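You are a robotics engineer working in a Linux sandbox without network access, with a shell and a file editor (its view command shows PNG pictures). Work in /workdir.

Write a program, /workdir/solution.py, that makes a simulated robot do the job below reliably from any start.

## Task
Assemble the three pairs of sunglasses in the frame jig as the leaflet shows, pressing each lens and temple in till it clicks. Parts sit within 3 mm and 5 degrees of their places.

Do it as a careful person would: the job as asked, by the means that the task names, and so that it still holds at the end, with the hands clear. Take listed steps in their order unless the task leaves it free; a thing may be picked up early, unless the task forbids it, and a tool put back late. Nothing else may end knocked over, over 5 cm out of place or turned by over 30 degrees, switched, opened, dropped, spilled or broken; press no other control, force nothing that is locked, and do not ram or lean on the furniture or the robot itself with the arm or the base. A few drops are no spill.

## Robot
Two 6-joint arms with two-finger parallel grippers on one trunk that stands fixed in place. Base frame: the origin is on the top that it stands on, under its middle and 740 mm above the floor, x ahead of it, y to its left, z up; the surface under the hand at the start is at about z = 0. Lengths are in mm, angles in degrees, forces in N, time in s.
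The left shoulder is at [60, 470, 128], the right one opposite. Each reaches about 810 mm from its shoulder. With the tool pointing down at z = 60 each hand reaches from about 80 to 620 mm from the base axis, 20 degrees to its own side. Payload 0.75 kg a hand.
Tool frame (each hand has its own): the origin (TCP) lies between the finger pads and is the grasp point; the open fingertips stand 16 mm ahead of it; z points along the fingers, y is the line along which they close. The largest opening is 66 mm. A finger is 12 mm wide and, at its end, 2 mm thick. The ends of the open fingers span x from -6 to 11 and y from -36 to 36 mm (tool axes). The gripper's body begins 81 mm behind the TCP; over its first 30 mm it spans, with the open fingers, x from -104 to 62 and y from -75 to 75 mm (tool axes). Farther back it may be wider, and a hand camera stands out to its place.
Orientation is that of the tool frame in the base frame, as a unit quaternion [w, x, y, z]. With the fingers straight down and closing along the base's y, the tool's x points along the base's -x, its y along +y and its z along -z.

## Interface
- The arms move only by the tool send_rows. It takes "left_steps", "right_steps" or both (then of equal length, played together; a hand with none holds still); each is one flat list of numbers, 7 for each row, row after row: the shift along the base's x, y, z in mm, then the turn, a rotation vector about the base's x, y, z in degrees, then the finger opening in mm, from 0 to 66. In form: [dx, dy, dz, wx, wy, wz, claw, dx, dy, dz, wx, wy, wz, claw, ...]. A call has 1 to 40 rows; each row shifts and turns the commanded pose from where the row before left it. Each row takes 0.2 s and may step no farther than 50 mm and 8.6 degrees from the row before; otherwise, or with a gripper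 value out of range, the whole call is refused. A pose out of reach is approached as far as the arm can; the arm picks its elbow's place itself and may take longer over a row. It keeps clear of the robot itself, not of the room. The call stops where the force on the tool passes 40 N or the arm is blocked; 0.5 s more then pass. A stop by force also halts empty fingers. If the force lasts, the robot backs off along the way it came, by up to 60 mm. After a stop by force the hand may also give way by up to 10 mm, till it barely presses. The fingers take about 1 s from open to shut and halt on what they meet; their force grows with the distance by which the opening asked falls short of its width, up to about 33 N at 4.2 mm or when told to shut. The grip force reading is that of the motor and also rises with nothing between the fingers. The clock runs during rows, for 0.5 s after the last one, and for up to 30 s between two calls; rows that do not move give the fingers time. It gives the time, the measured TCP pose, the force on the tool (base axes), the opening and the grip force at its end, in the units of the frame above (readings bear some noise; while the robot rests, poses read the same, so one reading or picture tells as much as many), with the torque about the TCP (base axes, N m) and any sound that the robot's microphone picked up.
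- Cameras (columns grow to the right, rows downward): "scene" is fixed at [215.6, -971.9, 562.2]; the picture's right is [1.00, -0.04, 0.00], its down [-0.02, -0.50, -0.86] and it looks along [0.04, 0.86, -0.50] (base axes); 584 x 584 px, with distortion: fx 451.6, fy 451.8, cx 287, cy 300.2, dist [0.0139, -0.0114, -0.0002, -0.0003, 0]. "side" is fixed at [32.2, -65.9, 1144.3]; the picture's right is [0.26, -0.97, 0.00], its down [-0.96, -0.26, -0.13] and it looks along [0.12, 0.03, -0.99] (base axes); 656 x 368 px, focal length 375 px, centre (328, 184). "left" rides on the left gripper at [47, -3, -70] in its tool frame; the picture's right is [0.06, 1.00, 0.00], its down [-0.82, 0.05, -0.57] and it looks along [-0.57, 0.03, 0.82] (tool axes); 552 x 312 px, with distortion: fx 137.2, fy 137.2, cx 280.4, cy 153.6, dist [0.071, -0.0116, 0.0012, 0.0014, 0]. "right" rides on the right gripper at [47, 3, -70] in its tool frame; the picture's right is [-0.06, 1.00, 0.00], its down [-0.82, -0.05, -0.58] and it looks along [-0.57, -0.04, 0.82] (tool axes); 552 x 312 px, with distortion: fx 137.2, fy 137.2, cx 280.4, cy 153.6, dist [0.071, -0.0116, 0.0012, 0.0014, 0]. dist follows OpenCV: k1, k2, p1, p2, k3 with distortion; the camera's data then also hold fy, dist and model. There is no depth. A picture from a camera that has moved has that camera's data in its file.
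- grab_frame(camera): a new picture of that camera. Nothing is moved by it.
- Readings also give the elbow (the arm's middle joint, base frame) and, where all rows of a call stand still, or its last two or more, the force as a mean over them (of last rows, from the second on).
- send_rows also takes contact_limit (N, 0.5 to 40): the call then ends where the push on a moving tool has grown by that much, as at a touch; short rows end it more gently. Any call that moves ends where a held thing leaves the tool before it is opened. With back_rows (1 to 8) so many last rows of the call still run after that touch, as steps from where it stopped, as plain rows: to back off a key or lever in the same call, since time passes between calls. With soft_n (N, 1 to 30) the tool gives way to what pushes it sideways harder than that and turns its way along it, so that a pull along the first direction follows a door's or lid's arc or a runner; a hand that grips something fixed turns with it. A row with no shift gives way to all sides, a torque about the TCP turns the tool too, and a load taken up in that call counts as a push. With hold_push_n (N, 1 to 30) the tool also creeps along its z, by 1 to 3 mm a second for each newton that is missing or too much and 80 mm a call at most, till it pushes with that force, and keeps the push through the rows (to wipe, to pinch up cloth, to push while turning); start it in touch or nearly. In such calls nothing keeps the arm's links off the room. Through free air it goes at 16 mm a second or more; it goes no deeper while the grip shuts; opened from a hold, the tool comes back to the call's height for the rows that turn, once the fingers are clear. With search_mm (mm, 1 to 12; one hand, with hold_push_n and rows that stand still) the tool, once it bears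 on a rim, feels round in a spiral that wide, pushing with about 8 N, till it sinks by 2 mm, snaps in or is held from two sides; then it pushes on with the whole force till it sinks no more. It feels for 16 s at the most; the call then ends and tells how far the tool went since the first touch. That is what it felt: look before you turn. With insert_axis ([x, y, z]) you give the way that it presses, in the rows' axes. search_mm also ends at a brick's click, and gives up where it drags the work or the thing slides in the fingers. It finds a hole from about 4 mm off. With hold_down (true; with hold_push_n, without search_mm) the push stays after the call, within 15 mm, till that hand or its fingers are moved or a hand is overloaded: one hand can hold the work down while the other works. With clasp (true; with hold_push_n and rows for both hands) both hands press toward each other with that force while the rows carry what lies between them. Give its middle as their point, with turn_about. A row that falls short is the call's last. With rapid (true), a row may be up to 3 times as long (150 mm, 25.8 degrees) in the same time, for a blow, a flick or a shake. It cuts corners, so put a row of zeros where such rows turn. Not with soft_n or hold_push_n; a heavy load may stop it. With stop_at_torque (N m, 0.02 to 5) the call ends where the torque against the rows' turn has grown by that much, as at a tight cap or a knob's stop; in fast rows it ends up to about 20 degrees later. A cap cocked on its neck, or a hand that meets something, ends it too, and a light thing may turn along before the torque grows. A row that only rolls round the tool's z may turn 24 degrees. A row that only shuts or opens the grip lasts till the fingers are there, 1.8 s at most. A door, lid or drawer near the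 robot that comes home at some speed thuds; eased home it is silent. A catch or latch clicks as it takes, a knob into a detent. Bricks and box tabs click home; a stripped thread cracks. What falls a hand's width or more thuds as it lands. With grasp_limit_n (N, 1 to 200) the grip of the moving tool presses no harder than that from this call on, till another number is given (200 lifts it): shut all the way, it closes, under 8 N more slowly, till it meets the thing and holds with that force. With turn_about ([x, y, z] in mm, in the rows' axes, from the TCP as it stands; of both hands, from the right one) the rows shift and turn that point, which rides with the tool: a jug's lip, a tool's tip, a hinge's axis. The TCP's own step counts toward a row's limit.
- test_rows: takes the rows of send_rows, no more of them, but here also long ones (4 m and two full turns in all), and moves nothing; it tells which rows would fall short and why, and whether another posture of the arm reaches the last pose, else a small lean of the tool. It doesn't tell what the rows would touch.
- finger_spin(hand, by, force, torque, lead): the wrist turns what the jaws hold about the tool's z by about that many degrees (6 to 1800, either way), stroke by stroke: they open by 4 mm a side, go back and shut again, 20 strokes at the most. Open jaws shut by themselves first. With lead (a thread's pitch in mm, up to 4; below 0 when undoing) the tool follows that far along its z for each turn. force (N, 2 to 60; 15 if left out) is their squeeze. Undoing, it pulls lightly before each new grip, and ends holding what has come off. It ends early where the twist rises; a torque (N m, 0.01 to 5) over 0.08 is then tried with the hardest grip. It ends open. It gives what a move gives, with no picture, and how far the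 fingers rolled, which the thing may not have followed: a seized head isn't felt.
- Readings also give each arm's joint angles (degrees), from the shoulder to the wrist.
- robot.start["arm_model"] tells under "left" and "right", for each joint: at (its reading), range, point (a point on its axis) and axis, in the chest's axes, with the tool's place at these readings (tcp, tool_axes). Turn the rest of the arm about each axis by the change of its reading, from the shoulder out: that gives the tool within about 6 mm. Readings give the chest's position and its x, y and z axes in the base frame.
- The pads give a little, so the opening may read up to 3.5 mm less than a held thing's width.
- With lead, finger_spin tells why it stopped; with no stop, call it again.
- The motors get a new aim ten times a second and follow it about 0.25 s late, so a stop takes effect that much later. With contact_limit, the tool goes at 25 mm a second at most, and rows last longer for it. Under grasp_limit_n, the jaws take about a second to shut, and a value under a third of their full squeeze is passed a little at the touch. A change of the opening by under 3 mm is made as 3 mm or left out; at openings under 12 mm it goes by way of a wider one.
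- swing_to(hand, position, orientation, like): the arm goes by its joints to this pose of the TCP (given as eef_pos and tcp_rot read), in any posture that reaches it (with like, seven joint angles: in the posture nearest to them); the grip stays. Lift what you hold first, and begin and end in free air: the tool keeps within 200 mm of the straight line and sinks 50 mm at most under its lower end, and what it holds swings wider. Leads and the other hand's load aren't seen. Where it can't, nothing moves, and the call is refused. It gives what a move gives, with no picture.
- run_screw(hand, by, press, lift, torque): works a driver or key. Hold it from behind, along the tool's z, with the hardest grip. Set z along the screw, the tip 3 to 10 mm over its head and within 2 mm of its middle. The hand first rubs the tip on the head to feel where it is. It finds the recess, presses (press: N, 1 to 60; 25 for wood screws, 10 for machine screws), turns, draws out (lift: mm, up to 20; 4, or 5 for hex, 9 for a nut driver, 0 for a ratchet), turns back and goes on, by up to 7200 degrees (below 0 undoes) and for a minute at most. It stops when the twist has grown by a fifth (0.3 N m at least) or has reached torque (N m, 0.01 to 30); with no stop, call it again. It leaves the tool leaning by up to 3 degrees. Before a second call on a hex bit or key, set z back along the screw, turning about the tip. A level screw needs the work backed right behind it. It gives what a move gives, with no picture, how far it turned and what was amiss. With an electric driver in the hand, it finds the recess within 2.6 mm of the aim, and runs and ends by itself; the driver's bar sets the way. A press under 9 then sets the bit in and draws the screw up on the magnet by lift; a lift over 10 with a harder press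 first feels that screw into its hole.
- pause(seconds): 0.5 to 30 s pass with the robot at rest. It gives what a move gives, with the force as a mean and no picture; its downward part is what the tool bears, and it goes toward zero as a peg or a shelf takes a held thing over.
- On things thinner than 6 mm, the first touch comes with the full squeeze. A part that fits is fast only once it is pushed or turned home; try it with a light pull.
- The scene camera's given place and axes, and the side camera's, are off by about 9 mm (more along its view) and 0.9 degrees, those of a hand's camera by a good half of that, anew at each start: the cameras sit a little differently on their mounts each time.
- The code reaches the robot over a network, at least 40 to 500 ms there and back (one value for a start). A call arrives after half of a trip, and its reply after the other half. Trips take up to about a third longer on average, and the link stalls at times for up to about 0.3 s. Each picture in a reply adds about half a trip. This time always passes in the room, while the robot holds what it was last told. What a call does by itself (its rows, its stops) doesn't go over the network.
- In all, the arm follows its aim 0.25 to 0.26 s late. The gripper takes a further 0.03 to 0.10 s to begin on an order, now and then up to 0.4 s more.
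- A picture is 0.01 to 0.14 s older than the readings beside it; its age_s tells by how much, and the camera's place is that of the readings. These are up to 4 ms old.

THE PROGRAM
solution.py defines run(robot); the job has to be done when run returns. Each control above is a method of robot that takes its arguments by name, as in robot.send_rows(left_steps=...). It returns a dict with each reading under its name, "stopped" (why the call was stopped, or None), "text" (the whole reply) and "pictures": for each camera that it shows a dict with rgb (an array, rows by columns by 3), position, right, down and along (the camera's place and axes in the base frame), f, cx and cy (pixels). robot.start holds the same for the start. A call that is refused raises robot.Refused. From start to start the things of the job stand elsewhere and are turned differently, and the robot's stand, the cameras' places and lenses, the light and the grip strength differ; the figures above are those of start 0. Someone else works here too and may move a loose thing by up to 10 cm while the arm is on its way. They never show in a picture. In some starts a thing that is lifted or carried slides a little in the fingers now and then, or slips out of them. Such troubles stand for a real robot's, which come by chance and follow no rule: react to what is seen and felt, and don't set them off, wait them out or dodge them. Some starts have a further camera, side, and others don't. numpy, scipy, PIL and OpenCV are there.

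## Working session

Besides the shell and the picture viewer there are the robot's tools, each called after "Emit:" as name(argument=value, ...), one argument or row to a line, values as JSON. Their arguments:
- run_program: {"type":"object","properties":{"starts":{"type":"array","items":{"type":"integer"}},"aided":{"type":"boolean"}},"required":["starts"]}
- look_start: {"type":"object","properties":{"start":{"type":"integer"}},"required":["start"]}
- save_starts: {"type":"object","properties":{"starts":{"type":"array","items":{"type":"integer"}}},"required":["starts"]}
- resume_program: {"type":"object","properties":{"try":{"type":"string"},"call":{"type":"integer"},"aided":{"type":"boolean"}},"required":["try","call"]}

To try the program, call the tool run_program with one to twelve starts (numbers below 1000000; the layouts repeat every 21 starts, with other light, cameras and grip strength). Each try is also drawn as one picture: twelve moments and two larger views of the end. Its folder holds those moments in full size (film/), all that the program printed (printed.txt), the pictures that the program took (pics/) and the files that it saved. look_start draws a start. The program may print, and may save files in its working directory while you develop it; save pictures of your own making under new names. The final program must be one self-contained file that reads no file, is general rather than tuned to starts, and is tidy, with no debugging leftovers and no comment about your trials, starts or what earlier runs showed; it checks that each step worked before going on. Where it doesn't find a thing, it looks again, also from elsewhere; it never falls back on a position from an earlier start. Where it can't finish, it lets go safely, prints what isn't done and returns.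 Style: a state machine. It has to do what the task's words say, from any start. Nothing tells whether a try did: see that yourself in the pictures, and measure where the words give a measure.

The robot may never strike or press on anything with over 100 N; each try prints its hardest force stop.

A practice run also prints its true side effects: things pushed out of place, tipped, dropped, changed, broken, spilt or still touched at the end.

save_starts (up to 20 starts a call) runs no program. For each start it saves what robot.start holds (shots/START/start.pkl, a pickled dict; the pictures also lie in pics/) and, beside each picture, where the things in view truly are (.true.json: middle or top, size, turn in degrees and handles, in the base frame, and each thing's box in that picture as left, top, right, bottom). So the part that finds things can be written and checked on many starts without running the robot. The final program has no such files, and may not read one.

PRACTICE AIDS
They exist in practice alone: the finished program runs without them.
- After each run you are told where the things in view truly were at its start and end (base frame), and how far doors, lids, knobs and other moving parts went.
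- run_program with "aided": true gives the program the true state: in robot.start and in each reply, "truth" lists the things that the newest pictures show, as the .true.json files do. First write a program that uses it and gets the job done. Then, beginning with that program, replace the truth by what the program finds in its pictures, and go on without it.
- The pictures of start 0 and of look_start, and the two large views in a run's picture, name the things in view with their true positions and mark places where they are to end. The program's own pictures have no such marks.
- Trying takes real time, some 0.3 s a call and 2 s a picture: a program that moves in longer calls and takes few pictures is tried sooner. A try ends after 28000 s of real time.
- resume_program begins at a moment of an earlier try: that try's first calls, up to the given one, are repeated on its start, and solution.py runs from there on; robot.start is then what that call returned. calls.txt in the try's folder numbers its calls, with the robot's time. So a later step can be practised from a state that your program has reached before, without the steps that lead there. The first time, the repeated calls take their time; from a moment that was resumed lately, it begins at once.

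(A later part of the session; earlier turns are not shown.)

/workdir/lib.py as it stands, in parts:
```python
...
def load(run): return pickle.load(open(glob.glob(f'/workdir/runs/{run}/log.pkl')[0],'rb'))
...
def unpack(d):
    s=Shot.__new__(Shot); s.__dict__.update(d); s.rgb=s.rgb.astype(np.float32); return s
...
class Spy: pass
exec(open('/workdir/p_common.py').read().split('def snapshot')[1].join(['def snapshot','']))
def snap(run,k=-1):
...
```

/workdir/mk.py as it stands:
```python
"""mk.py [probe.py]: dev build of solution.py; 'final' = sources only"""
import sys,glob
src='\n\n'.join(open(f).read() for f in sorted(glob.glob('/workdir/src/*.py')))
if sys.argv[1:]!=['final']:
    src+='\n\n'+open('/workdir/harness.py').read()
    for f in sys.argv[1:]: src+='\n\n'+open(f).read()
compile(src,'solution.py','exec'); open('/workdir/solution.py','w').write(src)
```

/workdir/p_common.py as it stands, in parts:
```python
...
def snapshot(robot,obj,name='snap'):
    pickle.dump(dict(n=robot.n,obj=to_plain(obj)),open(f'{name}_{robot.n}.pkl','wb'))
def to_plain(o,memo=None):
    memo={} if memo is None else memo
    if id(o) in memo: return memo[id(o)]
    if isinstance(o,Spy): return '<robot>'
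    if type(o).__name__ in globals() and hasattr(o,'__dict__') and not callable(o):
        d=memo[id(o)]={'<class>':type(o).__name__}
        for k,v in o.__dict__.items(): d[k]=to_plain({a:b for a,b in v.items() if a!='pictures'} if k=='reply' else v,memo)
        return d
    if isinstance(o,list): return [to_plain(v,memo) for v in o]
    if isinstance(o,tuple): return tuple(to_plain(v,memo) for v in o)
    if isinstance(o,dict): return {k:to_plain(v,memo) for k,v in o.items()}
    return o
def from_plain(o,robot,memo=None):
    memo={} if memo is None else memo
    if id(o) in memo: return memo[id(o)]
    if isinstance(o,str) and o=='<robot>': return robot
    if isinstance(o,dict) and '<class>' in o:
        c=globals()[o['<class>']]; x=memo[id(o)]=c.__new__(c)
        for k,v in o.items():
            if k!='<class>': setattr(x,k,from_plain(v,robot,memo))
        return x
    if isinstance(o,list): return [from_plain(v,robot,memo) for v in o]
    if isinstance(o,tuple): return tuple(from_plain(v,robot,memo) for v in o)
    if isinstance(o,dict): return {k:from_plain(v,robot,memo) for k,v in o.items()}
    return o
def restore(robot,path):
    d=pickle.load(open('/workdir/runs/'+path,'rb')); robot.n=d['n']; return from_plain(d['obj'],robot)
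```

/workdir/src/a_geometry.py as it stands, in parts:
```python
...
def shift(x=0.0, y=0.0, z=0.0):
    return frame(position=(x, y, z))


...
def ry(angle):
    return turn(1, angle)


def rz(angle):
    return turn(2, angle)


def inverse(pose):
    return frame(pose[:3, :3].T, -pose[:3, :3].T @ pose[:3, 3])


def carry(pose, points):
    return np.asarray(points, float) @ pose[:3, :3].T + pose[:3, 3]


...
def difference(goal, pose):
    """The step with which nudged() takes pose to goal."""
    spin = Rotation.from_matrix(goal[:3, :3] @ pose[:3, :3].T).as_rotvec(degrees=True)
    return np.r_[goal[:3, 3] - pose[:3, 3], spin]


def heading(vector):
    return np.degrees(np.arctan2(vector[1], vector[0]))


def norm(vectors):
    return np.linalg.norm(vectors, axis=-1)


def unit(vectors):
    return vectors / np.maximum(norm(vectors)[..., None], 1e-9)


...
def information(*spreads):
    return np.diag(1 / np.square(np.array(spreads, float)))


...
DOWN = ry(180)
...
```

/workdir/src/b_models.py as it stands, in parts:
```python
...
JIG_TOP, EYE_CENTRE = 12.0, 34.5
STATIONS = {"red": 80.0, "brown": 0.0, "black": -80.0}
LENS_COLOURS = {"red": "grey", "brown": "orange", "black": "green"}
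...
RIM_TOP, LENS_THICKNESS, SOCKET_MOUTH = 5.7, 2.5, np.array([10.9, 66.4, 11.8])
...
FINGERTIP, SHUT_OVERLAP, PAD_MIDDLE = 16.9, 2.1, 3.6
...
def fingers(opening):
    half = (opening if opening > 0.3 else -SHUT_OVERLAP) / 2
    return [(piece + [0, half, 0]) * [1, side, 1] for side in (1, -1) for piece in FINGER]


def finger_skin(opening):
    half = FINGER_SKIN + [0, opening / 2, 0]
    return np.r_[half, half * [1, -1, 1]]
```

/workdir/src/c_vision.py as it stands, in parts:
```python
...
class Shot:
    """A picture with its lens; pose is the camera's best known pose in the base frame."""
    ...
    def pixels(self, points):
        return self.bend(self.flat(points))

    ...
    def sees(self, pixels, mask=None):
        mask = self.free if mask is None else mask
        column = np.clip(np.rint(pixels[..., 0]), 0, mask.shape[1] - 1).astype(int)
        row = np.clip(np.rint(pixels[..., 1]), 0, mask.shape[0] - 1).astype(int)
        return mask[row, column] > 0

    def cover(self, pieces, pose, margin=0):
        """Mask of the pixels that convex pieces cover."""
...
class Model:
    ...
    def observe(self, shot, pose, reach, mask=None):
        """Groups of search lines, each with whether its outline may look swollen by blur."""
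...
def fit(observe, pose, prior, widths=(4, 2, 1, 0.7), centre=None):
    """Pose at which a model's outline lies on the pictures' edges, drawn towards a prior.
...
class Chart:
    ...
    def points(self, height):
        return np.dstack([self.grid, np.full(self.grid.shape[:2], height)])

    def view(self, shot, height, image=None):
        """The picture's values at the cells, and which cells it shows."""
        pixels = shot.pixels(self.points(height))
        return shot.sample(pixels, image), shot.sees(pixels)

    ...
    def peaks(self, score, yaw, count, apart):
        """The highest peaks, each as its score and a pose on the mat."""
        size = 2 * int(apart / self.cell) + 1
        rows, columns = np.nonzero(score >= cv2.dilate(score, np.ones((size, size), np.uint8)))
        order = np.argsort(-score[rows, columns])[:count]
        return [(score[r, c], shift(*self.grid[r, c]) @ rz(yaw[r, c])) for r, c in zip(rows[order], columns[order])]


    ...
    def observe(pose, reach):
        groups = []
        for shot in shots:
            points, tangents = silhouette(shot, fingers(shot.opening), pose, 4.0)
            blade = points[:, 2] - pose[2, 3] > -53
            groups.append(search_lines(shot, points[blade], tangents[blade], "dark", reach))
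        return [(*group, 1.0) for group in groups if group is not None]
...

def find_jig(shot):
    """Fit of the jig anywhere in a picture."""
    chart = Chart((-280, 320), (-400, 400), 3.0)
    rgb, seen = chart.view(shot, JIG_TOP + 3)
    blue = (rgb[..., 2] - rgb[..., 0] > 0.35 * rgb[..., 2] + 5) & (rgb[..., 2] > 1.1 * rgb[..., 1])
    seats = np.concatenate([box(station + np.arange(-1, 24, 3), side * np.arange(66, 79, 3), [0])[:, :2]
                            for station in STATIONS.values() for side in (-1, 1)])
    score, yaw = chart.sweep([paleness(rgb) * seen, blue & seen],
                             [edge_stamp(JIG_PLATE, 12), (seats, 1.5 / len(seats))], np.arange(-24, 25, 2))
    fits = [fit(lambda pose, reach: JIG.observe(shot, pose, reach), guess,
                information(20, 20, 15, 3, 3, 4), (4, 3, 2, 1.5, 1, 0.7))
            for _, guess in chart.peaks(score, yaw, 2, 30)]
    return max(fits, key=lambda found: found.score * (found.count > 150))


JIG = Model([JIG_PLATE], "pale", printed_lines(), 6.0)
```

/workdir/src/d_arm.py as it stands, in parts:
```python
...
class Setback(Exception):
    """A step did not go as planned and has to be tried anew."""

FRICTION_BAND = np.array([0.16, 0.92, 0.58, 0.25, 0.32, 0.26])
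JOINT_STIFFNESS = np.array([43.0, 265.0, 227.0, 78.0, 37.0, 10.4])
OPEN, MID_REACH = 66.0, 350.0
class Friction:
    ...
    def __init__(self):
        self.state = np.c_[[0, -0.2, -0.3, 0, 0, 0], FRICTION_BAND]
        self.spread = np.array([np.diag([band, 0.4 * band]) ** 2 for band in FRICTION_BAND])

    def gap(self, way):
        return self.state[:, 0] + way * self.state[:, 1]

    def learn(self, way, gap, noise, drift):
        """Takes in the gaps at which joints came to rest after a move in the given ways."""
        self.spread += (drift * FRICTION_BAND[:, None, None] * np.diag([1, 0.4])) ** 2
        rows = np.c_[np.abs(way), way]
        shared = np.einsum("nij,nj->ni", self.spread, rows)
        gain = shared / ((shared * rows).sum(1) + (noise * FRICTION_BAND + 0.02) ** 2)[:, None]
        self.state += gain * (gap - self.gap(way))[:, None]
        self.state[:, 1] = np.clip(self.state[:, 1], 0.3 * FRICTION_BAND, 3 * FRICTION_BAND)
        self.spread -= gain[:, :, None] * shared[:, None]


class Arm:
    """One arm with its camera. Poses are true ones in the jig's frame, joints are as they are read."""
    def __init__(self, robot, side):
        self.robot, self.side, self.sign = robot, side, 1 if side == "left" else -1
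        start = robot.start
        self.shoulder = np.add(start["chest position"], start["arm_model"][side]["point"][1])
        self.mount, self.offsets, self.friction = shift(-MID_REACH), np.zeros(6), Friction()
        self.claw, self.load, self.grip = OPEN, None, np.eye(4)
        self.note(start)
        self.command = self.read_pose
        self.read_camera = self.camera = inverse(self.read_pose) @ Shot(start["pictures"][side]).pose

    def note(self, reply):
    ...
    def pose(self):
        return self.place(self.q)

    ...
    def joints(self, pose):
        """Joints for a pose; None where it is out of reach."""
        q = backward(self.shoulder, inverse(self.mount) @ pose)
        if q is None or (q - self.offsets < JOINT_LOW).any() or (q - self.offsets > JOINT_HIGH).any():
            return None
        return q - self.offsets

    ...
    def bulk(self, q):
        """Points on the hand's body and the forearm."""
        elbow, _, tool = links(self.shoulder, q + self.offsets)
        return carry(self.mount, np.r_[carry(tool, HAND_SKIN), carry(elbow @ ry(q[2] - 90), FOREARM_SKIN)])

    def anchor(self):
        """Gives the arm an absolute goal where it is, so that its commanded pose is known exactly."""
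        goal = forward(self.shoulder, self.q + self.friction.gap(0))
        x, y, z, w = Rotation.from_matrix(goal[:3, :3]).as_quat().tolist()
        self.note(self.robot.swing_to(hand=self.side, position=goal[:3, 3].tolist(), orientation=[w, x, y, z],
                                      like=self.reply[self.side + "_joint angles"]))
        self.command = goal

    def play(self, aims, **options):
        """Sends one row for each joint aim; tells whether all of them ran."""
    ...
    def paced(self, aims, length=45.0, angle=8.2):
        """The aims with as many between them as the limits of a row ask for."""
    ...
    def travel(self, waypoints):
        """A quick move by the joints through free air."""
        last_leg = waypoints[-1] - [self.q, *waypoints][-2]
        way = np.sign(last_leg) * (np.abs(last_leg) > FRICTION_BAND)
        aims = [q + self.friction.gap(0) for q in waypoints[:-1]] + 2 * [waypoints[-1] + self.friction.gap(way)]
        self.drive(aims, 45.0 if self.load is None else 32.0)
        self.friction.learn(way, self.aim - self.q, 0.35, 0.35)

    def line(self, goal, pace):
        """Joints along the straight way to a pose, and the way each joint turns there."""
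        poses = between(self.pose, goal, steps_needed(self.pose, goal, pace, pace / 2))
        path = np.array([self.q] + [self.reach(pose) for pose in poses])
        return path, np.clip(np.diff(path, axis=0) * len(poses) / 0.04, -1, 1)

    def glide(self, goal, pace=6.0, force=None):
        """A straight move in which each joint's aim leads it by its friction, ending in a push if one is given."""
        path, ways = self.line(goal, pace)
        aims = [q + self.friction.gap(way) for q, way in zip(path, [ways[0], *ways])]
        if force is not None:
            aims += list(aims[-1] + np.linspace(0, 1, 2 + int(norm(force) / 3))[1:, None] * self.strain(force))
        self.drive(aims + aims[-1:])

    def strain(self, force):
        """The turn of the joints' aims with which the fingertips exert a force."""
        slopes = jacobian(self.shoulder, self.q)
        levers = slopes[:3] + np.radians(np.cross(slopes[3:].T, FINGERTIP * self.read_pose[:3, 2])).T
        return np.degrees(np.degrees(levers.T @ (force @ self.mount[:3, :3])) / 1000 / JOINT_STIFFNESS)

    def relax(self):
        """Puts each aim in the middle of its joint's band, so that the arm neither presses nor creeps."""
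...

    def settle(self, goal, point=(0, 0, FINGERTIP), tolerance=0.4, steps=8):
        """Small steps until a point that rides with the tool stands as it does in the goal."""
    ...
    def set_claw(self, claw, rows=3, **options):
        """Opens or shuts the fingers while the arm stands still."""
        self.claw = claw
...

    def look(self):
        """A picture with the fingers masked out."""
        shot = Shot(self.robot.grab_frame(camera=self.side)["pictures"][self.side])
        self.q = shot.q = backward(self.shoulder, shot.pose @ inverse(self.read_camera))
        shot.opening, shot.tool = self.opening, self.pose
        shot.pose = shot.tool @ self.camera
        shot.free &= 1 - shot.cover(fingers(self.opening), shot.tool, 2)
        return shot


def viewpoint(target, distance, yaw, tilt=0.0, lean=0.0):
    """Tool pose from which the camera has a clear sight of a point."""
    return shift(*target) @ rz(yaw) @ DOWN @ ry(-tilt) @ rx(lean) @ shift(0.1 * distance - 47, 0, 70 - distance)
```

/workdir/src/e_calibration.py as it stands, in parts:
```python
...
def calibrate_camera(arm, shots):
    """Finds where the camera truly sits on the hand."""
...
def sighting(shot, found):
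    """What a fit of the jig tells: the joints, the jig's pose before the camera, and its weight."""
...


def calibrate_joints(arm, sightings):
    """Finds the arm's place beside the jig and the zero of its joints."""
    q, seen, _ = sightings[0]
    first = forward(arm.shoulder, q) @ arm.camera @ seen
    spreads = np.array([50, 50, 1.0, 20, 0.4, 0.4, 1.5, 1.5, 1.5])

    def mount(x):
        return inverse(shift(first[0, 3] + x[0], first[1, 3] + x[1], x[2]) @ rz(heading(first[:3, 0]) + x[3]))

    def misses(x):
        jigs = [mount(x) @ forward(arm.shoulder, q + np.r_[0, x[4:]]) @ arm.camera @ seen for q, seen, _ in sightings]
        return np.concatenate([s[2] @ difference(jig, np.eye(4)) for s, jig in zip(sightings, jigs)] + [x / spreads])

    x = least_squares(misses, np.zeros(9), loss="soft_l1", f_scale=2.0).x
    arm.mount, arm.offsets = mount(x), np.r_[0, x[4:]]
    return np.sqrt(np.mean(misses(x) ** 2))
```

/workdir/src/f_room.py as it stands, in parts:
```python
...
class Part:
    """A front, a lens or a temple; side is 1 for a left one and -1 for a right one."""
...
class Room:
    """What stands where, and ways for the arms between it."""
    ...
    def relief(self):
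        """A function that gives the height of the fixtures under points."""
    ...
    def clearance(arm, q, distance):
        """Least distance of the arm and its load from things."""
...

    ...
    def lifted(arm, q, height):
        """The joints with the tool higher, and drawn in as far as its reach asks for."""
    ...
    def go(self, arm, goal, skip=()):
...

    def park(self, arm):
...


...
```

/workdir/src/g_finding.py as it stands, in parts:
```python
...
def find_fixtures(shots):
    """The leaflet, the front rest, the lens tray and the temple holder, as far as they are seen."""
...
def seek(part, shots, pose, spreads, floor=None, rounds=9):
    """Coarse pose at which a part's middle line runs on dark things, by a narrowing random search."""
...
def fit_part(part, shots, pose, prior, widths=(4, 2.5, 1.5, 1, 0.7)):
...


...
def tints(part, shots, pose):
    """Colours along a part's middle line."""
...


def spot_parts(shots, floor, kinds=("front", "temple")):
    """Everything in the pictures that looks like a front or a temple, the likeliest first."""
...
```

```bash
cd /workdir; python - <<'E'
s=open('/workdir/src/d_arm.py').read()
s=s.replace("np.c_[[0, -0.2, -0.3, 0, 0, 0], FRICTION_BAND]","np.c_[[0, -1.15, -0.4, 0, 0, 0], FRICTION_BAND]")
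s=s.replace("np.array([0.16, 0.92, 0.58, 0.25, 0.32, 0.26])","np.array([0.16, 1.0, 0.5, 0.25, 0.25, 0.22])")
s=s.replace("np.diag([band, 0.4 * band]) ** 2","np.diag([0.5 * band, 0.3 * band]) ** 2")
s=s.replace("np.diag([1, 0.4])) ** 2","np.diag([1, 0.3])) ** 2").replace("(noise * FRICTION_BAND + 0.02) ** 2","(noise * FRICTION_BAND + 0.1) ** 2")
s=s.replace("0.3 * FRICTION_BAND, 3 * FRICTION_BAND","0.5 * FRICTION_BAND, 2.5 * FRICTION_BAND")
s=s.replace('''        self.read_camera = self.camera = inverse(self.read_pose) @ Shot(start["pictures"][side]).pose
''','''        self.view = Shot(start["pictures"][side])
        self.read_camera = self.camera = inverse(self.read_pose) @ self.view.pose
''')
s=s.replace('''        shot.free &= 1 - shot.cover(fingers(self.opening), shot.tool, 2)
        return shot
''','''        shot.free &= 1 - shot.cover(fingers(self.opening), shot.tool, 2)
        return shot

    def foresee(self, tool):
        """The camera as it would stand with the tool in a pose, and what its fingers would leave free."""
        shot = copy.copy(self.view)
        shot.pose = tool @ self.camera
        shot.free = self.view.free & 1 - shot.cover(fingers(self.claw if self.load is None else self.opening), tool, 2)
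        return shot
''')
open('/workdir/src/d_arm.py','w').write(s)
s=open('/workdir/src/e_calibration.py').read()
s=s.replace("np.array([50, 50, 1.0, 20, 0.4, 0.4, 1.5, 1.5, 1.5])","np.array([50, 50, 1.0, 20, 0.4, 0.6, 3.0, 2.0, 4.0])")
open('/workdir/src/e_calibration.py','w').write(s)
E
cat >> src/e_calibration.py <<'E'


CALIBRATION_VIEWS = [  # point on the jig, distance, yaw, tilt, lean and finger opening, for the right arm
    ((0, 0, 12), 210, 110, 18, 0, 45), ((-20, 20, 12), 200, 90, 58, 0, 25), ((20, 0, 12), 200, 45, 35, 0, 66),
    ((0, -20, 12), 200, -10, 30, 0, 35), ((-50, -30, 12), 190, 10, 0, -12, 15), ((-20, 0, 12), 170, 70, 10, 0, 66)]


def first_sighting(room, arm):
    """Looks for the jig from high up, at one place after another."""
    for x, y, yaw in ((0, 0, 60), (-20, -90, 45), (-20, 90, 75), (-80, 0, 20)):
        q = arm.joints(viewpoint((x, y, 0), 330, -arm.sign * yaw, 12))
        if q is not None:
            room.go(arm, q)
            shot = arm.look()
            found = find_jig(shot)
            if found.score > 0.55 and found.count > 150:
                return shot, found
    raise Setback("the jig is not to be seen")


def calibrate(room, arm):
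    """Measures the camera's place against the fingers, and the arm's against the jig."""
    arm.claw = OPEN
    shots = [arm.look()]
    calibrate_camera(arm, shots)
    shot, found = first_sighting(room, arm)
    seen = [(shot, found)]
    calibrate_joints(arm, [sighting(shot, found)])
    for target, distance, yaw, tilt, lean, claw in CALIBRATION_VIEWS:
        mirror = -arm.sign
        q = arm.joints(viewpoint(np.multiply(target, (1, mirror, 1)), distance, mirror * yaw, tilt, mirror * lean))
        if q is None:
            continue
        arm.claw = claw
        room.go(arm, q)
        shot = arm.look()
        shots.append(shot)
        found = fit_jig(shot, np.eye(4))
        if found.score < 0.7:
            found = max(found, find_jig(shot), key=lambda each: each.score)
        if found.score > 0.55:
            seen.append((shot, found))
            calibrate_joints(arm, [sighting(*pair) for pair in seen])
    if not calibrate_camera(arm, shots) or len(seen) < 4 or calibrate_joints(arm, [sighting(*pair) for pair in seen]) > 5:
        raise Setback(f"the {arm.side} arm's measures of the jig do not agree")
    print("calibrated", arm.side, len(seen), calibrate_joints(arm, [sighting(*pair) for pair in seen]), arm.offsets, difference(inverse(arm.mount), np.eye(4)), [round(f.score, 2) for _, f in seen])  # dev
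E
python - <<'E'
s=open('/workdir/src/c_vision.py').read()
a=s.index("    fits = [fit(lambda pose, reach: JIG"); b=s.index("    return max(fits")
s=s[:a]+"    fits = [fit_jig(shot, guess) for _, guess in chart.peaks(score, yaw, 2, 30)]\n"+s[b:]
s=s.replace('''def find_jig(shot):''','''def fit_jig(shot, guess):
    return fit(lambda pose, reach: JIG.observe(shot, pose, reach), guess,
               information(15, 15, 12, 3, 3, 4), (4, 3, 2, 1.5, 1, 0.7))


def find_jig(shot):''')
open('/workdir/src/c_vision.py','w').write(s)
E
cat > src/h_handling.py <<'E'
# ---------------------------------------------------------------- looking closely, picking up and setting down

def survey(room, arm, turn=0.0):
    """Pictures of the arm's side of the workplace from above."""
    shots, arm.claw = [], OPEN
    for k, y in enumerate((40, 180, 320) if arm.sign > 0 else (-80, -210, -340, -470)):
        for x in (-110, 110)[::(-1) ** k]:
            poses = [viewpoint((x, y, 0), 280, -arm.sign * (90 - turn), tilt) for tilt in (0, 10, 20, 30, 40)]
            q = next((q for q in map(arm.joints, poses) if q is not None), None)
            if q is not None:
                room.go(arm, q)
                shots.append(arm.look())
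    return shots


def effort(start, goal):
    return np.abs(goal - start) @ [1.5, 1.5, 1, 0.5, 0.5, 0.4]


def sights(room, arm, points, distance, count):
    """Joints for some free views of points, from directions well apart."""
    middle, floor, gauge = points.mean(0), room.relief(), room.gauge(arm)
    along = heading(np.linalg.svd((points - middle)[:, :2], full_matrices=False)[2][0])
    camera, options = arm.foresee(np.eye(4)), []
    for yaw, tilt, farther in itertools.product((90, 60, 120, -90, -60, -120), (-25, 0, 20, 38, 52), (1, 1.35)):
        tool = viewpoint(middle, distance * farther, along + yaw, tilt)
        q = arm.joints(tool)
        if q is None:
            continue
        camera.pose = tool @ arm.camera
        rays = points + np.linspace(0.12, 0.9, 10)[:, None, None] * (camera.pose[:3, 3] - points)
        shown = np.mean(camera.sees(camera.pixels(points)) & (rays[..., 2] > floor(rays)).all(0))
        if shown > 0.5 and room.clearance(arm, q, gauge) > 16:
            options.append((q, unit(camera.pose[:3, 3] - middle), 3 * shown - 2 * farther))
    chosen = []
    while options and len(chosen) < count:
        last = chosen[-1][0] if chosen else arm.q
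        worth = [value - effort(last, q) / 300 + 2 * min([norm(way - other[1]) for other in chosen] + [0.8 if chosen else 0.5 * way[2]])
                 for q, way, value in options]
        chosen.append(options.pop(int(np.argmax(worth))))
    return [q for q, _, _ in chosen]


def close_ups(room, arm, points, distance, count):
    shots = []
    for q in sights(room, arm, points, distance, count):
        room.go(arm, q)
        shots.append(arm.look())
    return shots


def pinch(point, yaw, tilt):
    """Tool pose with the lowest corners of the fingertips level with a point, and the pads beside it."""
    rise = 5 * abs(np.sin(np.radians(tilt)))
    return shift(*point) @ shift(z=rise) @ rz(yaw) @ DOWN @ ry(-tilt) @ shift(-PAD_MIDDLE, 0, -FINGERTIP)


def temple_grip(height, slant, face=1, depth=1.6):
    """Tool pose in a temple's frame: across its width, pointing by the slant towards its plug."""
    return shift(z=height) @ rz(90 * face) @ ry(-90) @ pinch((0, 0, -depth), 0, -slant)


def raised(pose, height):
    return shift(z=height) @ pose
E
cat > harness.py <<'E'
"""dev only: logging wrapper; exec'd after the sources"""
import pickle,time,os,builtins,traceback
np.set_printoptions(precision=2,suppress=True,linewidth=200)
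cv2.setNumThreads(1)
LOG=[]; _dev=open('dev.txt','w',buffering=1); _spy=[None]
def print(*a,**k): builtins.print(f'[{_spy[0].n if _spy[0] else 0}]',*[round(float(x),2) if isinstance(x,float) else x for x in a],**k,file=_dev)
class Spy:
    def __init__(s,robot,n=0): s.r=robot; s.start=robot.start; s.Refused=robot.Refused; s.n=n; s.truth=robot.start.get('truth'); s.t=robot.start.get('t',0); _spy[0]=s
    def __getattr__(s,k):
        f=getattr(s.r,k)
        def g(**kw):
            r=f(**kw); s.n+=1; s.t=r.get('t',s.t)
            if r.get('truth'): s.truth=r['truth']
            if k!='grab_frame': LOG.append(dict(kind=k,n=s.n,kw=kw,r={a:b for a,b in r.items() if a!='pictures'}))
            extra=[l for l in r.get('text','').split('\n') if l and not l.startswith(('t:','left','right','chest'))]
            if k!='grab_frame' and (r.get('stopped') or extra): print(f'   >> t={s.t}',r.get('stopped'),'|'.join(extra)[:400])
            return r
        return g
_look=Arm.look
def pack(s):
    d=dict(s.__dict__); d['rgb']=d['rgb'].astype(np.uint8); return d
def look(self,*a,**k):
    shot=_look(self,*a,**k); shot.n=self.robot.n
    pickle.dump(dict(side=self.side,shot=pack(shot),truth=self.robot.truth),open(f'shot_{shot.n}.pkl','wb')); return shot
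Arm.look=look
def dump():
    pickle.dump(LOG,open('log.pkl','wb')); print('cpu',time.process_time(),'t',_spy[0].t)
E
python - <<'E'
s=open('/workdir/p_common.py').read()
s=s[s.index('def snapshot'):]
s=s.replace("    if isinstance(o,Spy): return '<robot>'","    if isinstance(o,Spy): return '<robot>'\n    if isinstance(o,np.ndarray) and o.ndim==3 and o.shape[2]==3 and o.shape[1]>500: return {'<rgb>':o.astype(np.uint8)}")
s=s.replace("    if isinstance(o,dict) and '<class>' in o:","    if isinstance(o,dict) and '<rgb>' in o: return np.float32(o['<rgb>'])\n    if isinstance(o,dict) and '<class>' in o:")
open('/workdir/p_common.py','w').write(s)
s=open('/workdir/lib.py').read()
s+='''
def shot_at(run,n):
    d=pickle.load(open(glob.glob(f'/workdir/runs/{run}/shot_{n}.pkl')[0],'rb')); s=unpack(d['shot']); s.side=d['side']; s.truth=d['truth']; return s
def shot_ids(run): return sorted(int(f.split('_')[-1][:-4]) for f in glob.glob(f'/workdir/runs/{run}/shot_*.pkl'))
def label(im,t): return cv2.putText(np.ascontiguousarray(im),str(t),(5,22),0,.7,(0,255,255),2)
'''
open('/workdir/lib.py','w').write(s)
E
cat > p_exp.py <<'E'
def start_up(robot):
    L,R=Arm(robot,'left'),Arm(robot,'right'); room=Room([L,R])
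    for a in (R,L):
        a.anchor()
        if a.pose[2,3]<200: a.travel([room.lifted(a,a.q,200-a.pose[2,3])])
    room.park(R); calibrate(room,L); shots=survey(room,L); room.park(L); R.mount=L.mount; calibrate(room,R); shots+=survey(room,R)
    room.fixtures.update(find_fixtures(shots)); P=spot_parts(shots,room.relief())
    room.parts=[p for p in P if p.kind=='front'][:3]+sorted([p for p in P if p.kind=='temple'],key=lambda p:-p.score)[:6]
    for p in room.parts:
        r,g,b=np.median(p.tints,0); p.colour='black' if r<1.06*g else 'red' if r>1.62*g else 'brown'; print(p,p.pose[:3,3],p.score)
    return room,L,R
def other(room,arm): return room.arms[1-room.arms.index(arm)]
def inspect(room,arm,part,count=2,d=130):
    arm.claw=OPEN; room.park(other(room,arm))
    shots=close_ups(room,arm,carry(part.pose,part.spine),d,count)
    coarse=part.pose if part.kind=='lens' else seek(part,shots,part.pose,np.array([3,3,3,4,4,3.]))[0]
    f=fit_part(part,shots,coarse,information(4,4,4,5,5,5) if part.kind!='lens' else information(4,4,1,.5,.5,4),(3,2,1,.7))
    print('inspect',part,[s.n for s in shots],f.score,f.count,difference(f.pose,part.pose),'->',difference(f.pose,np.eye(4)),np.median(tints(part,shots,f.pose),0)); part.pose=f.pose; return f
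def grip_ok(room,arm,pose,grip,opening,skip):
    g=room.gauge(arm,skip); worst=99
    for h in (0,12,30):
        q=arm.joints(raised(pose@grip,h))
        if q is None: return -99
        tips=carry(raised(pose@grip,h+1),finger_skin(opening)); worst=min(worst,g(tips).min(),g(arm.bulk(q)).min()-8)
    return worst
def pick(room,arm,part,grip,opening,touch=False):
    arm.claw=opening; room.go(arm,raised(part.pose@grip,28),[other(room,arm)]); shot=arm.look()
    f=fit_part(part,[shot],part.pose,information(1.5,1.5,.7,1,1,1),(3,2,1,.7)); print('hover',shot.n,f.score,f.count,difference(f.pose,part.pose)); part.pose=f.pose
    goal=part.pose@grip; arm.glide(raised(goal,8)); m=arm.settle(raised(goal,8),tolerance=.8,steps=3)
    arm.glide(goal,4,force=np.array([0,0,-3.]) if touch else None); m0=difference(goal,arm.pose)
    if not touch: m=arm.settle(goal,tolerance=.5,steps=5)
    print('down',m0,m); arm.set_claw(0,7); arm.load,arm.grip=part,inverse(part.pose)@arm.pose; print('shut',arm.opening,arm.reply[arm.side+'_gripper_force'],difference(arm.grip,grip))
    arm.glide(raised(arm.pose,30),8); in_hand(arm)
def in_hand(arm):
    part=arm.load; shot=arm.look(); was=shot.tool@inverse(arm.grip)
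    f=fit_part(part,[shot],was,information(1.5,1.5,1.5,3,3,3),(6,4,2,1,.7)); print('in hand',shot.n,f.score,f.count,arm.opening,difference(inverse(shot.tool)@f.pose,inverse(arm.grip)),'sd',np.sqrt(np.diag(np.linalg.inv(f.certainty+1e-6*np.eye(6)))))
    arm.grip=inverse(f.pose)@shot.tool; return shot
def jig_error(room,arm,shot):
    bare=copy.copy(shot); bare.free=shot.free.copy()
    for p in room.parts:
        bare.free&=1-shot.cover(p.model.pieces,shot.tool@inverse(arm.grip) if p is arm.load else p.pose,2)
    f=fit(lambda T,r:JIG.observe(bare,T,r),np.eye(4),information(1.5,1.5,1.5,.3,.3,.3),(2,1,.7)); print('jig',f.score,f.count,difference(f.pose,np.eye(4))); return f.pose
def place_front(room,arm,part,off=(0,0,0)):
    target=shift(STATIONS[part.colour],0,JIG_TOP)
    room.go(arm,raised(target@arm.grip,30)); shot=in_hand(arm); goal=shift(*off)@jig_error(room,arm,shot)@target@arm.grip; mid=inverse(arm.grip)[:3,3]
    arm.glide(raised(goal,10)); m=arm.settle(raised(goal,10),mid,.5,6); arm.glide(goal,3,force=np.array([0,0,-4.])); print('front down',m,difference(arm.pose@inverse(arm.grip),target))
    arm.relax(); arm.set_claw(arm.opening+12,4); arm.load=None; part.pose=target; arm.glide(raised(arm.pose,25),8)
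def do_front(room,part):
    target=shift(STATIONS[part.colour],0,JIG_TOP); L,R=room.arms
    inspect(room,L if part.pose[1,3]>-30 else R,part); opts=[]
    for arm,eye,yaw,tilt in itertools.product(room.arms,(1,-1),(90,-90),(0,12,24,34,-12)):
        grip=pinch((-.4,eye*EYE_CENTRE,.3),yaw,tilt); skip=[part,other(room,arm)]
        a=grip_ok(room,arm,part.pose,grip,58,skip)
        if a>0: opts.append((min(a,2)+min(grip_ok(room,arm,target,grip,58,skip),1)*3-abs(tilt)/20,a,arm,grip,(eye,yaw,tilt)))
    s,a,arm,grip,tag=max(opts,key=lambda o:o[0]); print('grip',s,a,arm.side,tag)
    room.park(other(room,arm)); pick(room,arm,part,grip,58); place_front(room,arm,part); inspect(room,arm,part)
E
cat > p6.py <<'E'
def run(robot):
  robot=Spy(robot)
  try:
    room,L,R=start_up(robot); snapshot(robot,room)
    for part in sorted(room.parts[:3],key=lambda p:norm(p.pose[:2,3])):
        do_front(room,part); snapshot(robot,room)
  except Exception: print(traceback.format_exc())
  finally: dump()
E
python mk.py p_common.py p_exp.py p6.py
```

```text
(no output)
```

Emit:
run_program(
  starts=[20,6,15],
)

```text
start 20: the program ran to its end; ended at 226 s after 135 calls; force stops 0; side effects: sun red front is still touched; picture: runs/014_start20/film.png
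truly, at the start (base frame, mm): black sunglass front middle [189.0, 75.0, 13.0], turned 143.0 degrees; brown sunglass front middle [422.0, 171.0, 11.0], turned -8.0 degrees; red sunglass front middle [460.0, 357.0, 12.0], turned 151.0 degrees; green left-hand lens middle [420.0, -149.0, 25.0], turned -93.0 degrees; green right-hand lens middle [417.0, -223.0, 25.0], turned -93.0 degrees; orange left-hand lens middle [268.0, -142.0, 25.0], turned -93.0 degrees; orange right-hand lens middle [265.0, -216.0, 25.0], turned -93.0 degrees; grey left-hand lens middle [344.0, -146.0, 25.0], turned -93.0 degrees; grey right-hand lens middle [341.0, -219.0, 25.0], turned -93.0 degrees; black left-hand plug-in temple middle [436.0, -405.0, 4.0], turned 68.0 degrees; black right-hand plug-in temple middle [247.0, -297.0, 8.0], turned 134.0 degrees; brown left-hand plug-in temple middle [484.0, -70.0, 4.0], turned 144.0 degrees; brown right-hand plug-in temple middle [553.0, -285.0, 3.0], turned 156.0 degrees; red left-hand plug-in temple middle [271.0, -334.0, 4.0], turned -31.0 degrees; red right-hand plug-in temple middle [198.0, -208.0, 3.0], turned -44.0 degrees; cotton mop middle [415.0, 490.0, 9.0], turned -90.0 degrees
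truly, at the end (base frame, mm): black sunglass front middle [276.0, 20.0, 18.0], turned -90.0 degrees; brown sunglass front middle [355.0, 21.0, 18.0], turned -90.0 degrees; red sunglass front middle [459.0, 357.0, 40.0], turned 150.0 degrees; green left-hand lens middle [420.0, -149.0, 25.0], turned -93.0 degrees; green right-hand lens middle [417.0, -223.0, 25.0], turned -93.0 degrees; orange left-hand lens middle [268.0, -142.0, 25.0], turned -93.0 degrees; orange right-hand lens middle [265.0, -216.0, 25.0], turned -93.0 degrees; grey left-hand lens middle [344.0, -146.0, 25.0], turned -93.0 degrees; grey right-hand lens middle [341.0, -219.0, 25.0], turned -93.0 degrees; black left-hand plug-in temple middle [436.0, -405.0, 4.0], turned 68.0 degrees; black right-hand plug-in temple middle [247.0, -297.0, 8.0], turned 134.0 degrees; brown left-hand plug-in temple middle [484.0, -70.0, 4.0], turned 144.0 degrees; brown right-hand plug-in temple middle [553.0, -285.0, 3.0], turned 156.0 degrees; red left-hand plug-in temple middle [271.0, -334.0, 4.0], turned -31.0 degrees; red right-hand plug-in temple middle [198.0, -208.0, 3.0], turned -44.0 degrees; spindle nut middle [495.0, 490.0, 8.0], turned -90.0 degrees

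start 6: the program ran to its end; ended at 175 s after 98 calls; force stops 0; side effects: none; picture: runs/014_start6/film.png
truly, at the start (base frame, mm): black sunglass front middle [376.0, 14.0, 18.0], turned 58.0 degrees; brown sunglass front middle [363.0, 322.0, 23.0], turned 101.0 degrees; red sunglass front middle [202.0, 273.0, 6.0], turned 121.0 degrees; green left-hand lens middle [430.0, -143.0, 25.0], turned -90.0 degrees; green right-hand lens middle [430.0, -217.0, 25.0], turned -90.0 degrees; orange left-hand lens middle [278.0, -143.0, 25.0], turned -90.0 degrees; orange right-hand lens middle [278.0, -217.0, 25.0], turned -90.0 degrees; grey left-hand lens middle [354.0, -143.0, 25.0], turned -90.0 degrees; grey right-hand lens middle [354.0, -217.0, 25.0], turned -90.0 degrees; black left-hand plug-in temple middle [170.0, -191.0, 4.0], turned 175.0 degrees; black right-hand plug-in temple middle [454.0, -418.0, 3.0], turned -148.0 degrees; brown left-hand plug-in temple middle [282.0, -417.0, 5.0], turned 9.0 degrees; brown right-hand plug-in temple middle [520.0, -269.0, 2.0], turned 30.0 degrees; red left-hand plug-in temple middle [539.0, -265.0, 5.0], turned -29.0 degrees; red right-hand plug-in temple middle [205.0, -348.0, 5.0], turned 64.0 degrees; temple holder middle [375.0, -322.0, 17.0], turned -90.0 degrees
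truly, at the end (base frame, mm): black sunglass front middle [275.0, 20.0, 18.0], turned -90.0 degrees; brown sunglass front middle [363.0, 322.0, 23.0], turned 101.0 degrees; red sunglass front middle [202.0, 273.0, 6.0], turned 121.0 degrees; green left-hand lens middle [430.0, -143.0, 25.0], turned -90.0 degrees; green right-hand lens middle [430.0, -217.0, 25.0], turned -90.0 degrees; orange left-hand lens middle [278.0, -143.0, 25.0], turned -90.0 degrees; orange right-hand lens middle [278.0, -217.0, 25.0], turned -90.0 degrees; grey left-hand lens middle [354.0, -143.0, 25.0], turned -90.0 degrees; grey right-hand lens middle [354.0, -217.0, 25.0], turned -90.0 degrees; black left-hand plug-in temple middle [170.0, -191.0, 4.0], turned 175.0 degrees; black right-hand plug-in temple middle [454.0, -418.0, 3.0], turned -148.0 degrees; brown left-hand plug-in temple middle [282.0, -417.0, 5.0], turned 9.0 degrees; brown right-hand plug-in temple middle [520.0, -269.0, 2.0], turned 30.0 degrees; red left-hand plug-in temple middle [539.0, -265.0, 5.0], turned -29.0 degrees; red right-hand plug-in temple middle [205.0, -348.0, 5.0], turned 64.0 degrees; front rest middle [360.0, 262.0, 9.0], turned -75.0 degrees

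start 15: the program ran to its end; ended at 266 s after 163 calls; force stops 0; side effects: none; picture: runs/014_start15/film.png
truly, at the start (base frame, mm): black sunglass front middle [334.0, -17.0, 18.0], turned -97.0 degrees; brown sunglass front middle [332.0, 335.0, 19.0], turned 139.0 degrees; red sunglass front middle [157.0, 144.0, 10.0], turned -150.0 degrees; green left-hand lens middle [430.0, -143.0, 25.0], turned -90.0 degrees; green right-hand lens middle [430.0, -217.0, 25.0], turned -90.0 degrees; orange left-hand lens middle [278.0, -143.0, 25.0], turned -90.0 degrees; orange right-hand lens middle [278.0, -217.0, 25.0], turned -90.0 degrees; grey left-hand lens middle [354.0, -143.0, 25.0], turned -90.0 degrees; grey right-hand lens middle [354.0, -217.0, 25.0], turned -90.0 degrees; black left-hand plug-in temple middle [140.0, -217.0, 4.0], turned -158.0 degrees; black right-hand plug-in temple middle [383.0, -302.0, 38.0], turned 9.0 degrees; brown left-hand plug-in temple middle [531.0, -286.0, 4.0], turned -61.0 degrees; brown right-hand plug-in temple middle [462.0, -460.0, 3.0], turned 100.0 degrees; red left-hand plug-in temple middle [203.0, -41.0, 4.0], turned -48.0 degrees; red right-hand plug-in temple middle [507.0, -415.0, 3.0], turned 66.0 degrees; lens rest middle [355.0, -180.0, 12.0], turned -90.0 degrees
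truly, at the end (base frame, mm): black sunglass front middle [275.0, 21.0, 18.0], turned -90.0 degrees; brown sunglass front middle [355.0, 19.0, 18.0], turned -90.0 degrees; red sunglass front middle [436.0, 19.0, 18.0], turned -90.0 degrees; green left-hand lens middle [430.0, -143.0, 25.0], turned -90.0 degrees; green right-hand lens middle [430.0, -217.0, 25.0], turned -90.0 degrees; orange left-hand lens middle [278.0, -143.0, 25.0], turned -90.0 degrees; orange right-hand lens middle [278.0, -217.0, 25.0], turned -90.0 degrees; grey left-hand lens middle [354.0, -143.0, 25.0], turned -90.0 degrees; grey right-hand lens middle [354.0, -217.0, 25.0], turned -90.0 degrees; black left-hand plug-in temple middle [140.0, -217.0, 4.0], turned -158.0 degrees; black right-hand plug-in temple middle [383.0, -302.0, 38.0], turned 9.0 degrees; brown left-hand plug-in temple middle [531.0, -286.0, 4.0], turned -61.0 degrees; brown right-hand plug-in temple middle [462.0, -460.0, 3.0], turned 100.0 degrees; red left-hand plug-in temple middle [203.0, -41.0, 4.0], turned -48.0 degrees; red right-hand plug-in temple middle [507.0, -415.0, 3.0], turned 66.0 degrees; lens rest middle [355.0, -180.0, 12.0], turned -90.0 degrees
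```

```bash
cd /workdir; cat runs/014_start20/dev.txt | cut -c1-230
```

```text
[18] calibrated left 7 1.38 [ 0.   -0.17  0.53  0.01  0.55 -0.52] [350.72  19.52  -0.39   0.     0.    -0.3 ] [0.89, 0.9, 0.8, 0.88, 0.86, 0.94, 0.94]
[46] calibrated right 7 1.19 [ 0.    0.15 -0.22 -0.81 -1.14  1.02] [363.73  17.48  -0.38   0.     0.    -0.35] [0.89, 0.9, 0.85, 0.89, 0.85, 0.92, 0.93]
[62] brown pair's front [ 63.67 152.53   2.76] 0.89
[62] black pair's front [-167.51   54.59    5.55] 0.92
[62] red pair's front [100.18 335.99   3.71] 0.82
[62] brown pair's right temple [ 199.7  -231.96    2.95] 0.95
[62] red pair's right temple [-185.66 -296.88    2.07] 0.94
[62] brown pair's right temple [ 122.42 -162.9     3.  ] 0.92
[62] black pair's right temple [   7.96 -438.54    7.52] 0.92
[62] black pair's right temple [ -61.66 -261.87    8.02] 0.89
[62] red pair's right temple [ -86.91 -282.43   13.32] 0.8
[67] inspect brown pair's front [65, 67] 0.9 660 [ 1.6   1.97  1.09  0.75 -0.13  0.45] -> [ 65.27 154.5    3.85   7.21  -3.89  82.02] [77.5  51.61 41.67]
[67] grip 2.16 0.36 left (1, 90, 24)
[69] hover 69 0.92 255 [-1.8  -0.36 -0.1  -0.02 -0.34 -0.07]
[71] down [-0.   -0.28 -0.63 -0.07  0.06 -0.23] [-0.01 -0.27 -0.62 -0.07  0.06 -0.23]
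[72] shut 45.9 32.0 [-0.05  0.09 -0.17 -0.04  0.07  0.15]
[74] in hand 74 0.92 295 45.9 [ 1.8   0.35 -0.79  0.02  0.1   0.68] sd [0.07 0.04 0.09 0.32 0.11 0.09]
[76] in hand 76 0.91 297 45.9 [ 0.02  0.04  0.18  0.22 -0.05 -0.09] sd [0.03 0.08 0.1  0.1  0.34 0.08]
[76] jig 0.94 141 [ 0.25  1.51  0.26 -0.15  0.28 -0.05]
[84] front down [-1.59  1.26 -1.78  0.17  0.47  0.1 ] [ 0.25  0.81 -0.57 -0.06  0.22 -0.15]
[91] inspect brown pair's front [89, 91] 0.9 676 [ 0.23  1.14  0.17 -0.15  0.82  0.01] -> [ 0.23  1.14 12.17 -0.15  0.82  0.01] [89.89 59.19 47.72]
[95] inspect black pair's front [93, 95] 0.9 649 [-0.32 -0.34  1.66 -0.34  0.12 -0.26] -> [-167.83   54.26    7.21    6.99   -4.04 -126.98] [30.81 32.21 29.46]
[95] grip 5.0 2.86 left (-1, 90, 0)
[97] hover 97 0.92 270 [ 1.19 -1.16 -0.52  0.17  0.26  0.16]
[101] down [-1.1   0.37 -0.77 -0.04  0.4   0.08] [ 0.2   0.26 -0.38 -0.02  0.04 -0.28]
[102] shut 45.9 31.6 [ 0.17 -0.09  0.4   0.    0.07  0.28]
[104] in hand 104 0.93 301 45.9 [-0.15  0.19 -0.3   0.24  0.14 -0.7 ] sd [0.09 0.07 0.13 0.3  0.26 0.08]
[106] in hand 106 0.96 306 45.9 [ 0.07  0.02 -0.05 -0.41 -0.15  0.01] sd [0.05 0.09 0.13 0.15 0.37 0.07]
[106] jig 0.98 148 [ 0.54  0.46 -0.09 -0.27  0.4   0.06]
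[114] front down [-0.17  0.03  0.03 -0.14 -0.06  0.14] [ 0.53 -0.69 -0.48 -0.21  0.38  0.08]
[121] inspect black pair's front [119, 121] 0.91 669 [ 0.37 -0.46  0.28 -0.06  0.75 -0.12] -> [-79.63  -0.46  12.28  -0.06   0.75  -0.12] [47.74 48.16 46.04]
[125] inspect red pair's front [123, 125] 0.84 654 [ 0.79  1.06  0.14  2.78 -1.46 -0.48] -> [ 100.97  337.04    3.84   -6.58    1.05 -118.9 ] [139.04  42.38  41.38]
[125] grip 3.41 1.01 left (1, 90, 12)
[127] hover 127 0.91 256 [ 0.3  -0.27  0.25 -1.17  1.16  0.08]
[132] down [-1.36  0.72 -1.54  0.14  0.08 -0.05] [-0.01  0.35 -0.36  0.09 -0.15 -0.04]
[133] shut 45.9 31.9 [ 0.64 -0.21  0.29 -0.17 -0.27 -0.09]
[135] in hand 135 0.93 283 45.9 [ 0.21 -0.33 -0.61  2.06 -0.06  0.58] sd [0.04 0.05 0.14 0.39 0.25 0.06]
[135] Traceback (most recent call last):
  File "solution.py", line 1336, in run
    do_front(room,part); snapshot(robot,room)
    ~~~~~~~~^^^^^^^^^^^
  File "solution.py", line 1328, in do_front
    room.park(other(room,arm)); pick(room,arm,part,grip,58); place_front(room,arm,part); inspect(room,arm,part)
                                                             ~~~~~~~~~~~^^^^^^^^^^^^^^^
  File "solution.py", line 1317, in place_front
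    room.go(arm,raised(target@arm.grip,30)); shot=in_hand(arm); goal=shift(*off)@jig_error(room,arm,shot)@target@arm.grip; mid=inverse(arm.grip)[:3,3]
    ~~~~~~~^^^^^^^^^^^^^^^^^^^^^^^^^^^^^^^^
  File "solution.py", line 987, in go
    arm.travel(self.route(arm, arm.reach(goal) if goal.ndim == 2 else goal, skip))
                               ~~~~~~~~~^^^^^^
  File "solution.py", line 650, in reach
    raise Setback(f"the {self.side} arm cannot reach that far")
<run_path>.Setback: the left arm cannot reach that far

[135] cpu 29.63 t 225.7
```

```bash
cd /workdir; tail -2 runs/014_start15/calls.txt | cut -c1-200; ls runs/014_start15/snap*; tail -5 runs/014_start6/dev.txt | cut -c1-200
cat >> p_exp.py <<'E'
def lens_part(room,colour,side):
    row={'green':76,'grey':0,'orange':-76}[LENS_COLOURS[colour]]
    p=Part('lens',colour,side,room.fixtures['tray'][0]@shift(row+1,37*side,23.5)); room.parts.append(p); return p
def press(arm,top=36,step=4):
    base=arm.q+arm.friction.gap(arm.line(raised(arm.pose,-1),6)[1][-1]); P=arm.pose
    for F in range(step,top+1,step):
        aim=base+arm.strain(np.array([0,0,-F*1.])); ok=arm.play(arm.paced([aim,aim]))
        print('  F',F,difference(arm.pose,P),arm.reply[arm.side+'_force'],{k:v for k,v in arm.reply.items() if 'sound' in k or 'hear' in k})
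        if 'click' in arm.reply['text'] or not ok: break
    arm.relax()
def do_lens(room,front,side,off,depth,tilt):
    R=room.arms[1]; part=lens_part(room,front.colour,side); inspect(room,R,part,2,120)
    grip=pinch((-1.2,0,depth),90,tilt); pick(room,R,part,grip,46)
    target=front.pose@shift(0,side*EYE_CENTRE,RIM_TOP)
    room.go(R,raised(target@R.grip,30)); shot=R.look(); shot.free&=1-shot.cover(part.model.pieces,shot.tool@inverse(R.grip),3)
    f=fit_part(front,[shot],front.pose,information(1.5,1.5,.7,.3,.3,.5),(3,2,1,.7)); print('front',shot.n,f.score,f.count,difference(f.pose,front.pose))
    target=f.pose@shift(off[0],side*EYE_CENTRE+off[1],RIM_TOP); goal=target@R.grip; mid=inverse(R.grip)[:3,3]; up=1-min(depth,0)
    R.glide(raised(goal,up+4)); m=R.settle(raised(goal,up),mid,.4,12); print('settled',m); R.look()
    R.glide(raised(goal,-1),2,force=np.array([0,0,-3.])); print('down',difference(R.pose@inverse(R.grip),target)); R.look()
    R.relax(); R.set_claw(R.opening+8,4); R.load=None; R.glide(raised(R.pose,30),8); shot=R.look()
    part.pose=target; R.set_claw(0,5)
    P=pinch(target[:3,3]+[-1,0,2],90,tilt); R.glide(raised(P,4)); R.settle(raised(P,4),tolerance=1,steps=3); R.glide(raised(P,-3),2); print('tip',carry(R.pose,[PAD_MIDDLE,0,FINGERTIP])-target[:3,3]); press(R)
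    R.glide(raised(R.pose,30),8); R.set_claw(OPEN,5); R.look(); part.pose=raised(target,-3)
E
cat > p7.py <<'E'
def run(robot):
  robot=Spy(robot)
  try:
    room=restore(robot,'014_start15/snap_163.pkl'); F={p.colour:p for p in room.parts[:3]}
    for colour,side,off,depth,tilt in (('black',-1,(0,0),0,0),('black',1,(1,0),-1,0),('brown',-1,(0,1.5),-1,0)):
        do_lens(room,F[colour],side,off,depth,tilt); snapshot(robot,room)
  except Exception: print(traceback.format_exc())
  finally: dump()
E
python mk.py p_common.py p_exp.py p7.py
```

```text
162 265.3 s send_rows
163 265.5 s grab_frame
runs/014_start15/snap_129.pkl
runs/014_start15/snap_163.pkl
runs/014_start15/snap_62.pkl
runs/014_start15/snap_99.pkl
    s,a,arm,grip,tag=max(opts,key=lambda o:o[0]); print('grip',s,a,arm.side,tag)
                     ~~~^^^^^^^^^^^^^^^^^^^^^^^^
ValueError: max() iterable argument is empty

[98] cpu 27.8 t 174.7
```

Emit:
resume_program(
  try="014_start15",
  call=163,
)

```text
start 15: the program ran to its end; ended at 510 s after 175 calls; force stops 3, the hardest at 40 N; side effects: none; picture: runs/015_start15/film.png
truly, at the start (base frame, mm): black sunglass front middle [334.0, -17.0, 18.0], turned -97.0 degrees; brown sunglass front middle [332.0, 335.0, 19.0], turned 139.0 degrees; red sunglass front middle [157.0, 144.0, 10.0], turned -150.0 degrees; green left-hand lens middle [430.0, -143.0, 25.0], turned -90.0 degrees; green right-hand lens middle [430.0, -217.0, 25.0], turned -90.0 degrees; orange left-hand lens middle [278.0, -143.0, 25.0], turned -90.0 degrees; orange right-hand lens middle [278.0, -217.0, 25.0], turned -90.0 degrees; grey left-hand lens middle [354.0, -143.0, 25.0], turned -90.0 degrees; grey right-hand lens middle [354.0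, -217.0, 25.0], turned -90.0 degrees; black left-hand plug-in temple middle [140.0, -217.0, 4.0], turned -158.0 degrees; black right-hand plug-in temple middle [383.0, -302.0, 38.0], turned 9.0 degrees; brown left-hand plug-in temple middle [531.0, -286.0, 4.0], turned -61.0 degrees; brown right-hand plug-in temple middle [462.0, -460.0, 3.0], turned 100.0 degrees; red left-hand plug-in temple middle [203.0, -41.0, 4.0], turned -48.0 degrees; red right-hand plug-in temple middle [507.0, -415.0, 3.0], turned 66.0 degrees; lens rest middle [355.0, -180.0, 12.0], turned -90.0 degrees
truly, at the end (base frame, mm): black sunglass front middle [276.0, 20.0, 18.0], turned -90.0 degrees; brown sunglass front middle [355.0, 20.0, 18.0], turned -90.0 degrees; red sunglass front middle [436.0, 19.0, 18.0], turned -90.0 degrees; green left-hand lens middle [275.0, 55.0, 15.0], turned -90.0 degrees; green right-hand lens middle [275.0, -15.0, 15.0], turned -91.0 degrees; orange left-hand lens middle [278.0, -143.0, 25.0], turned -90.0 degrees; orange right-hand lens middle [354.0, -15.0, 15.0], turned -89.0 degrees; grey left-hand lens middle [354.0, -143.0, 25.0], turned -90.0 degrees; grey right-hand lens middle [354.0, -217.0, 25.0], turned -90.0 degrees; black left-hand plug-in temple middle [140.0, -217.0, 4.0], turned -158.0 degrees; black right-hand plug-in temple middle [383.0, -302.0, 38.0], turned 9.0 degrees; brown left-hand plug-in temple middle [531.0, -286.0, 4.0], turned -61.0 degrees; brown right-hand plug-in temple middle [462.0, -460.0, 3.0], turned 100.0 degrees; red left-hand plug-in temple middle [203.0, -41.0, 4.0], turned -48.0 degrees; red right-hand plug-in temple middle [507.0, -415.0, 3.0], turned 66.0 degrees; lens rest middle [355.0, -180.0, 12.0],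 turned -90.0 degrees
```

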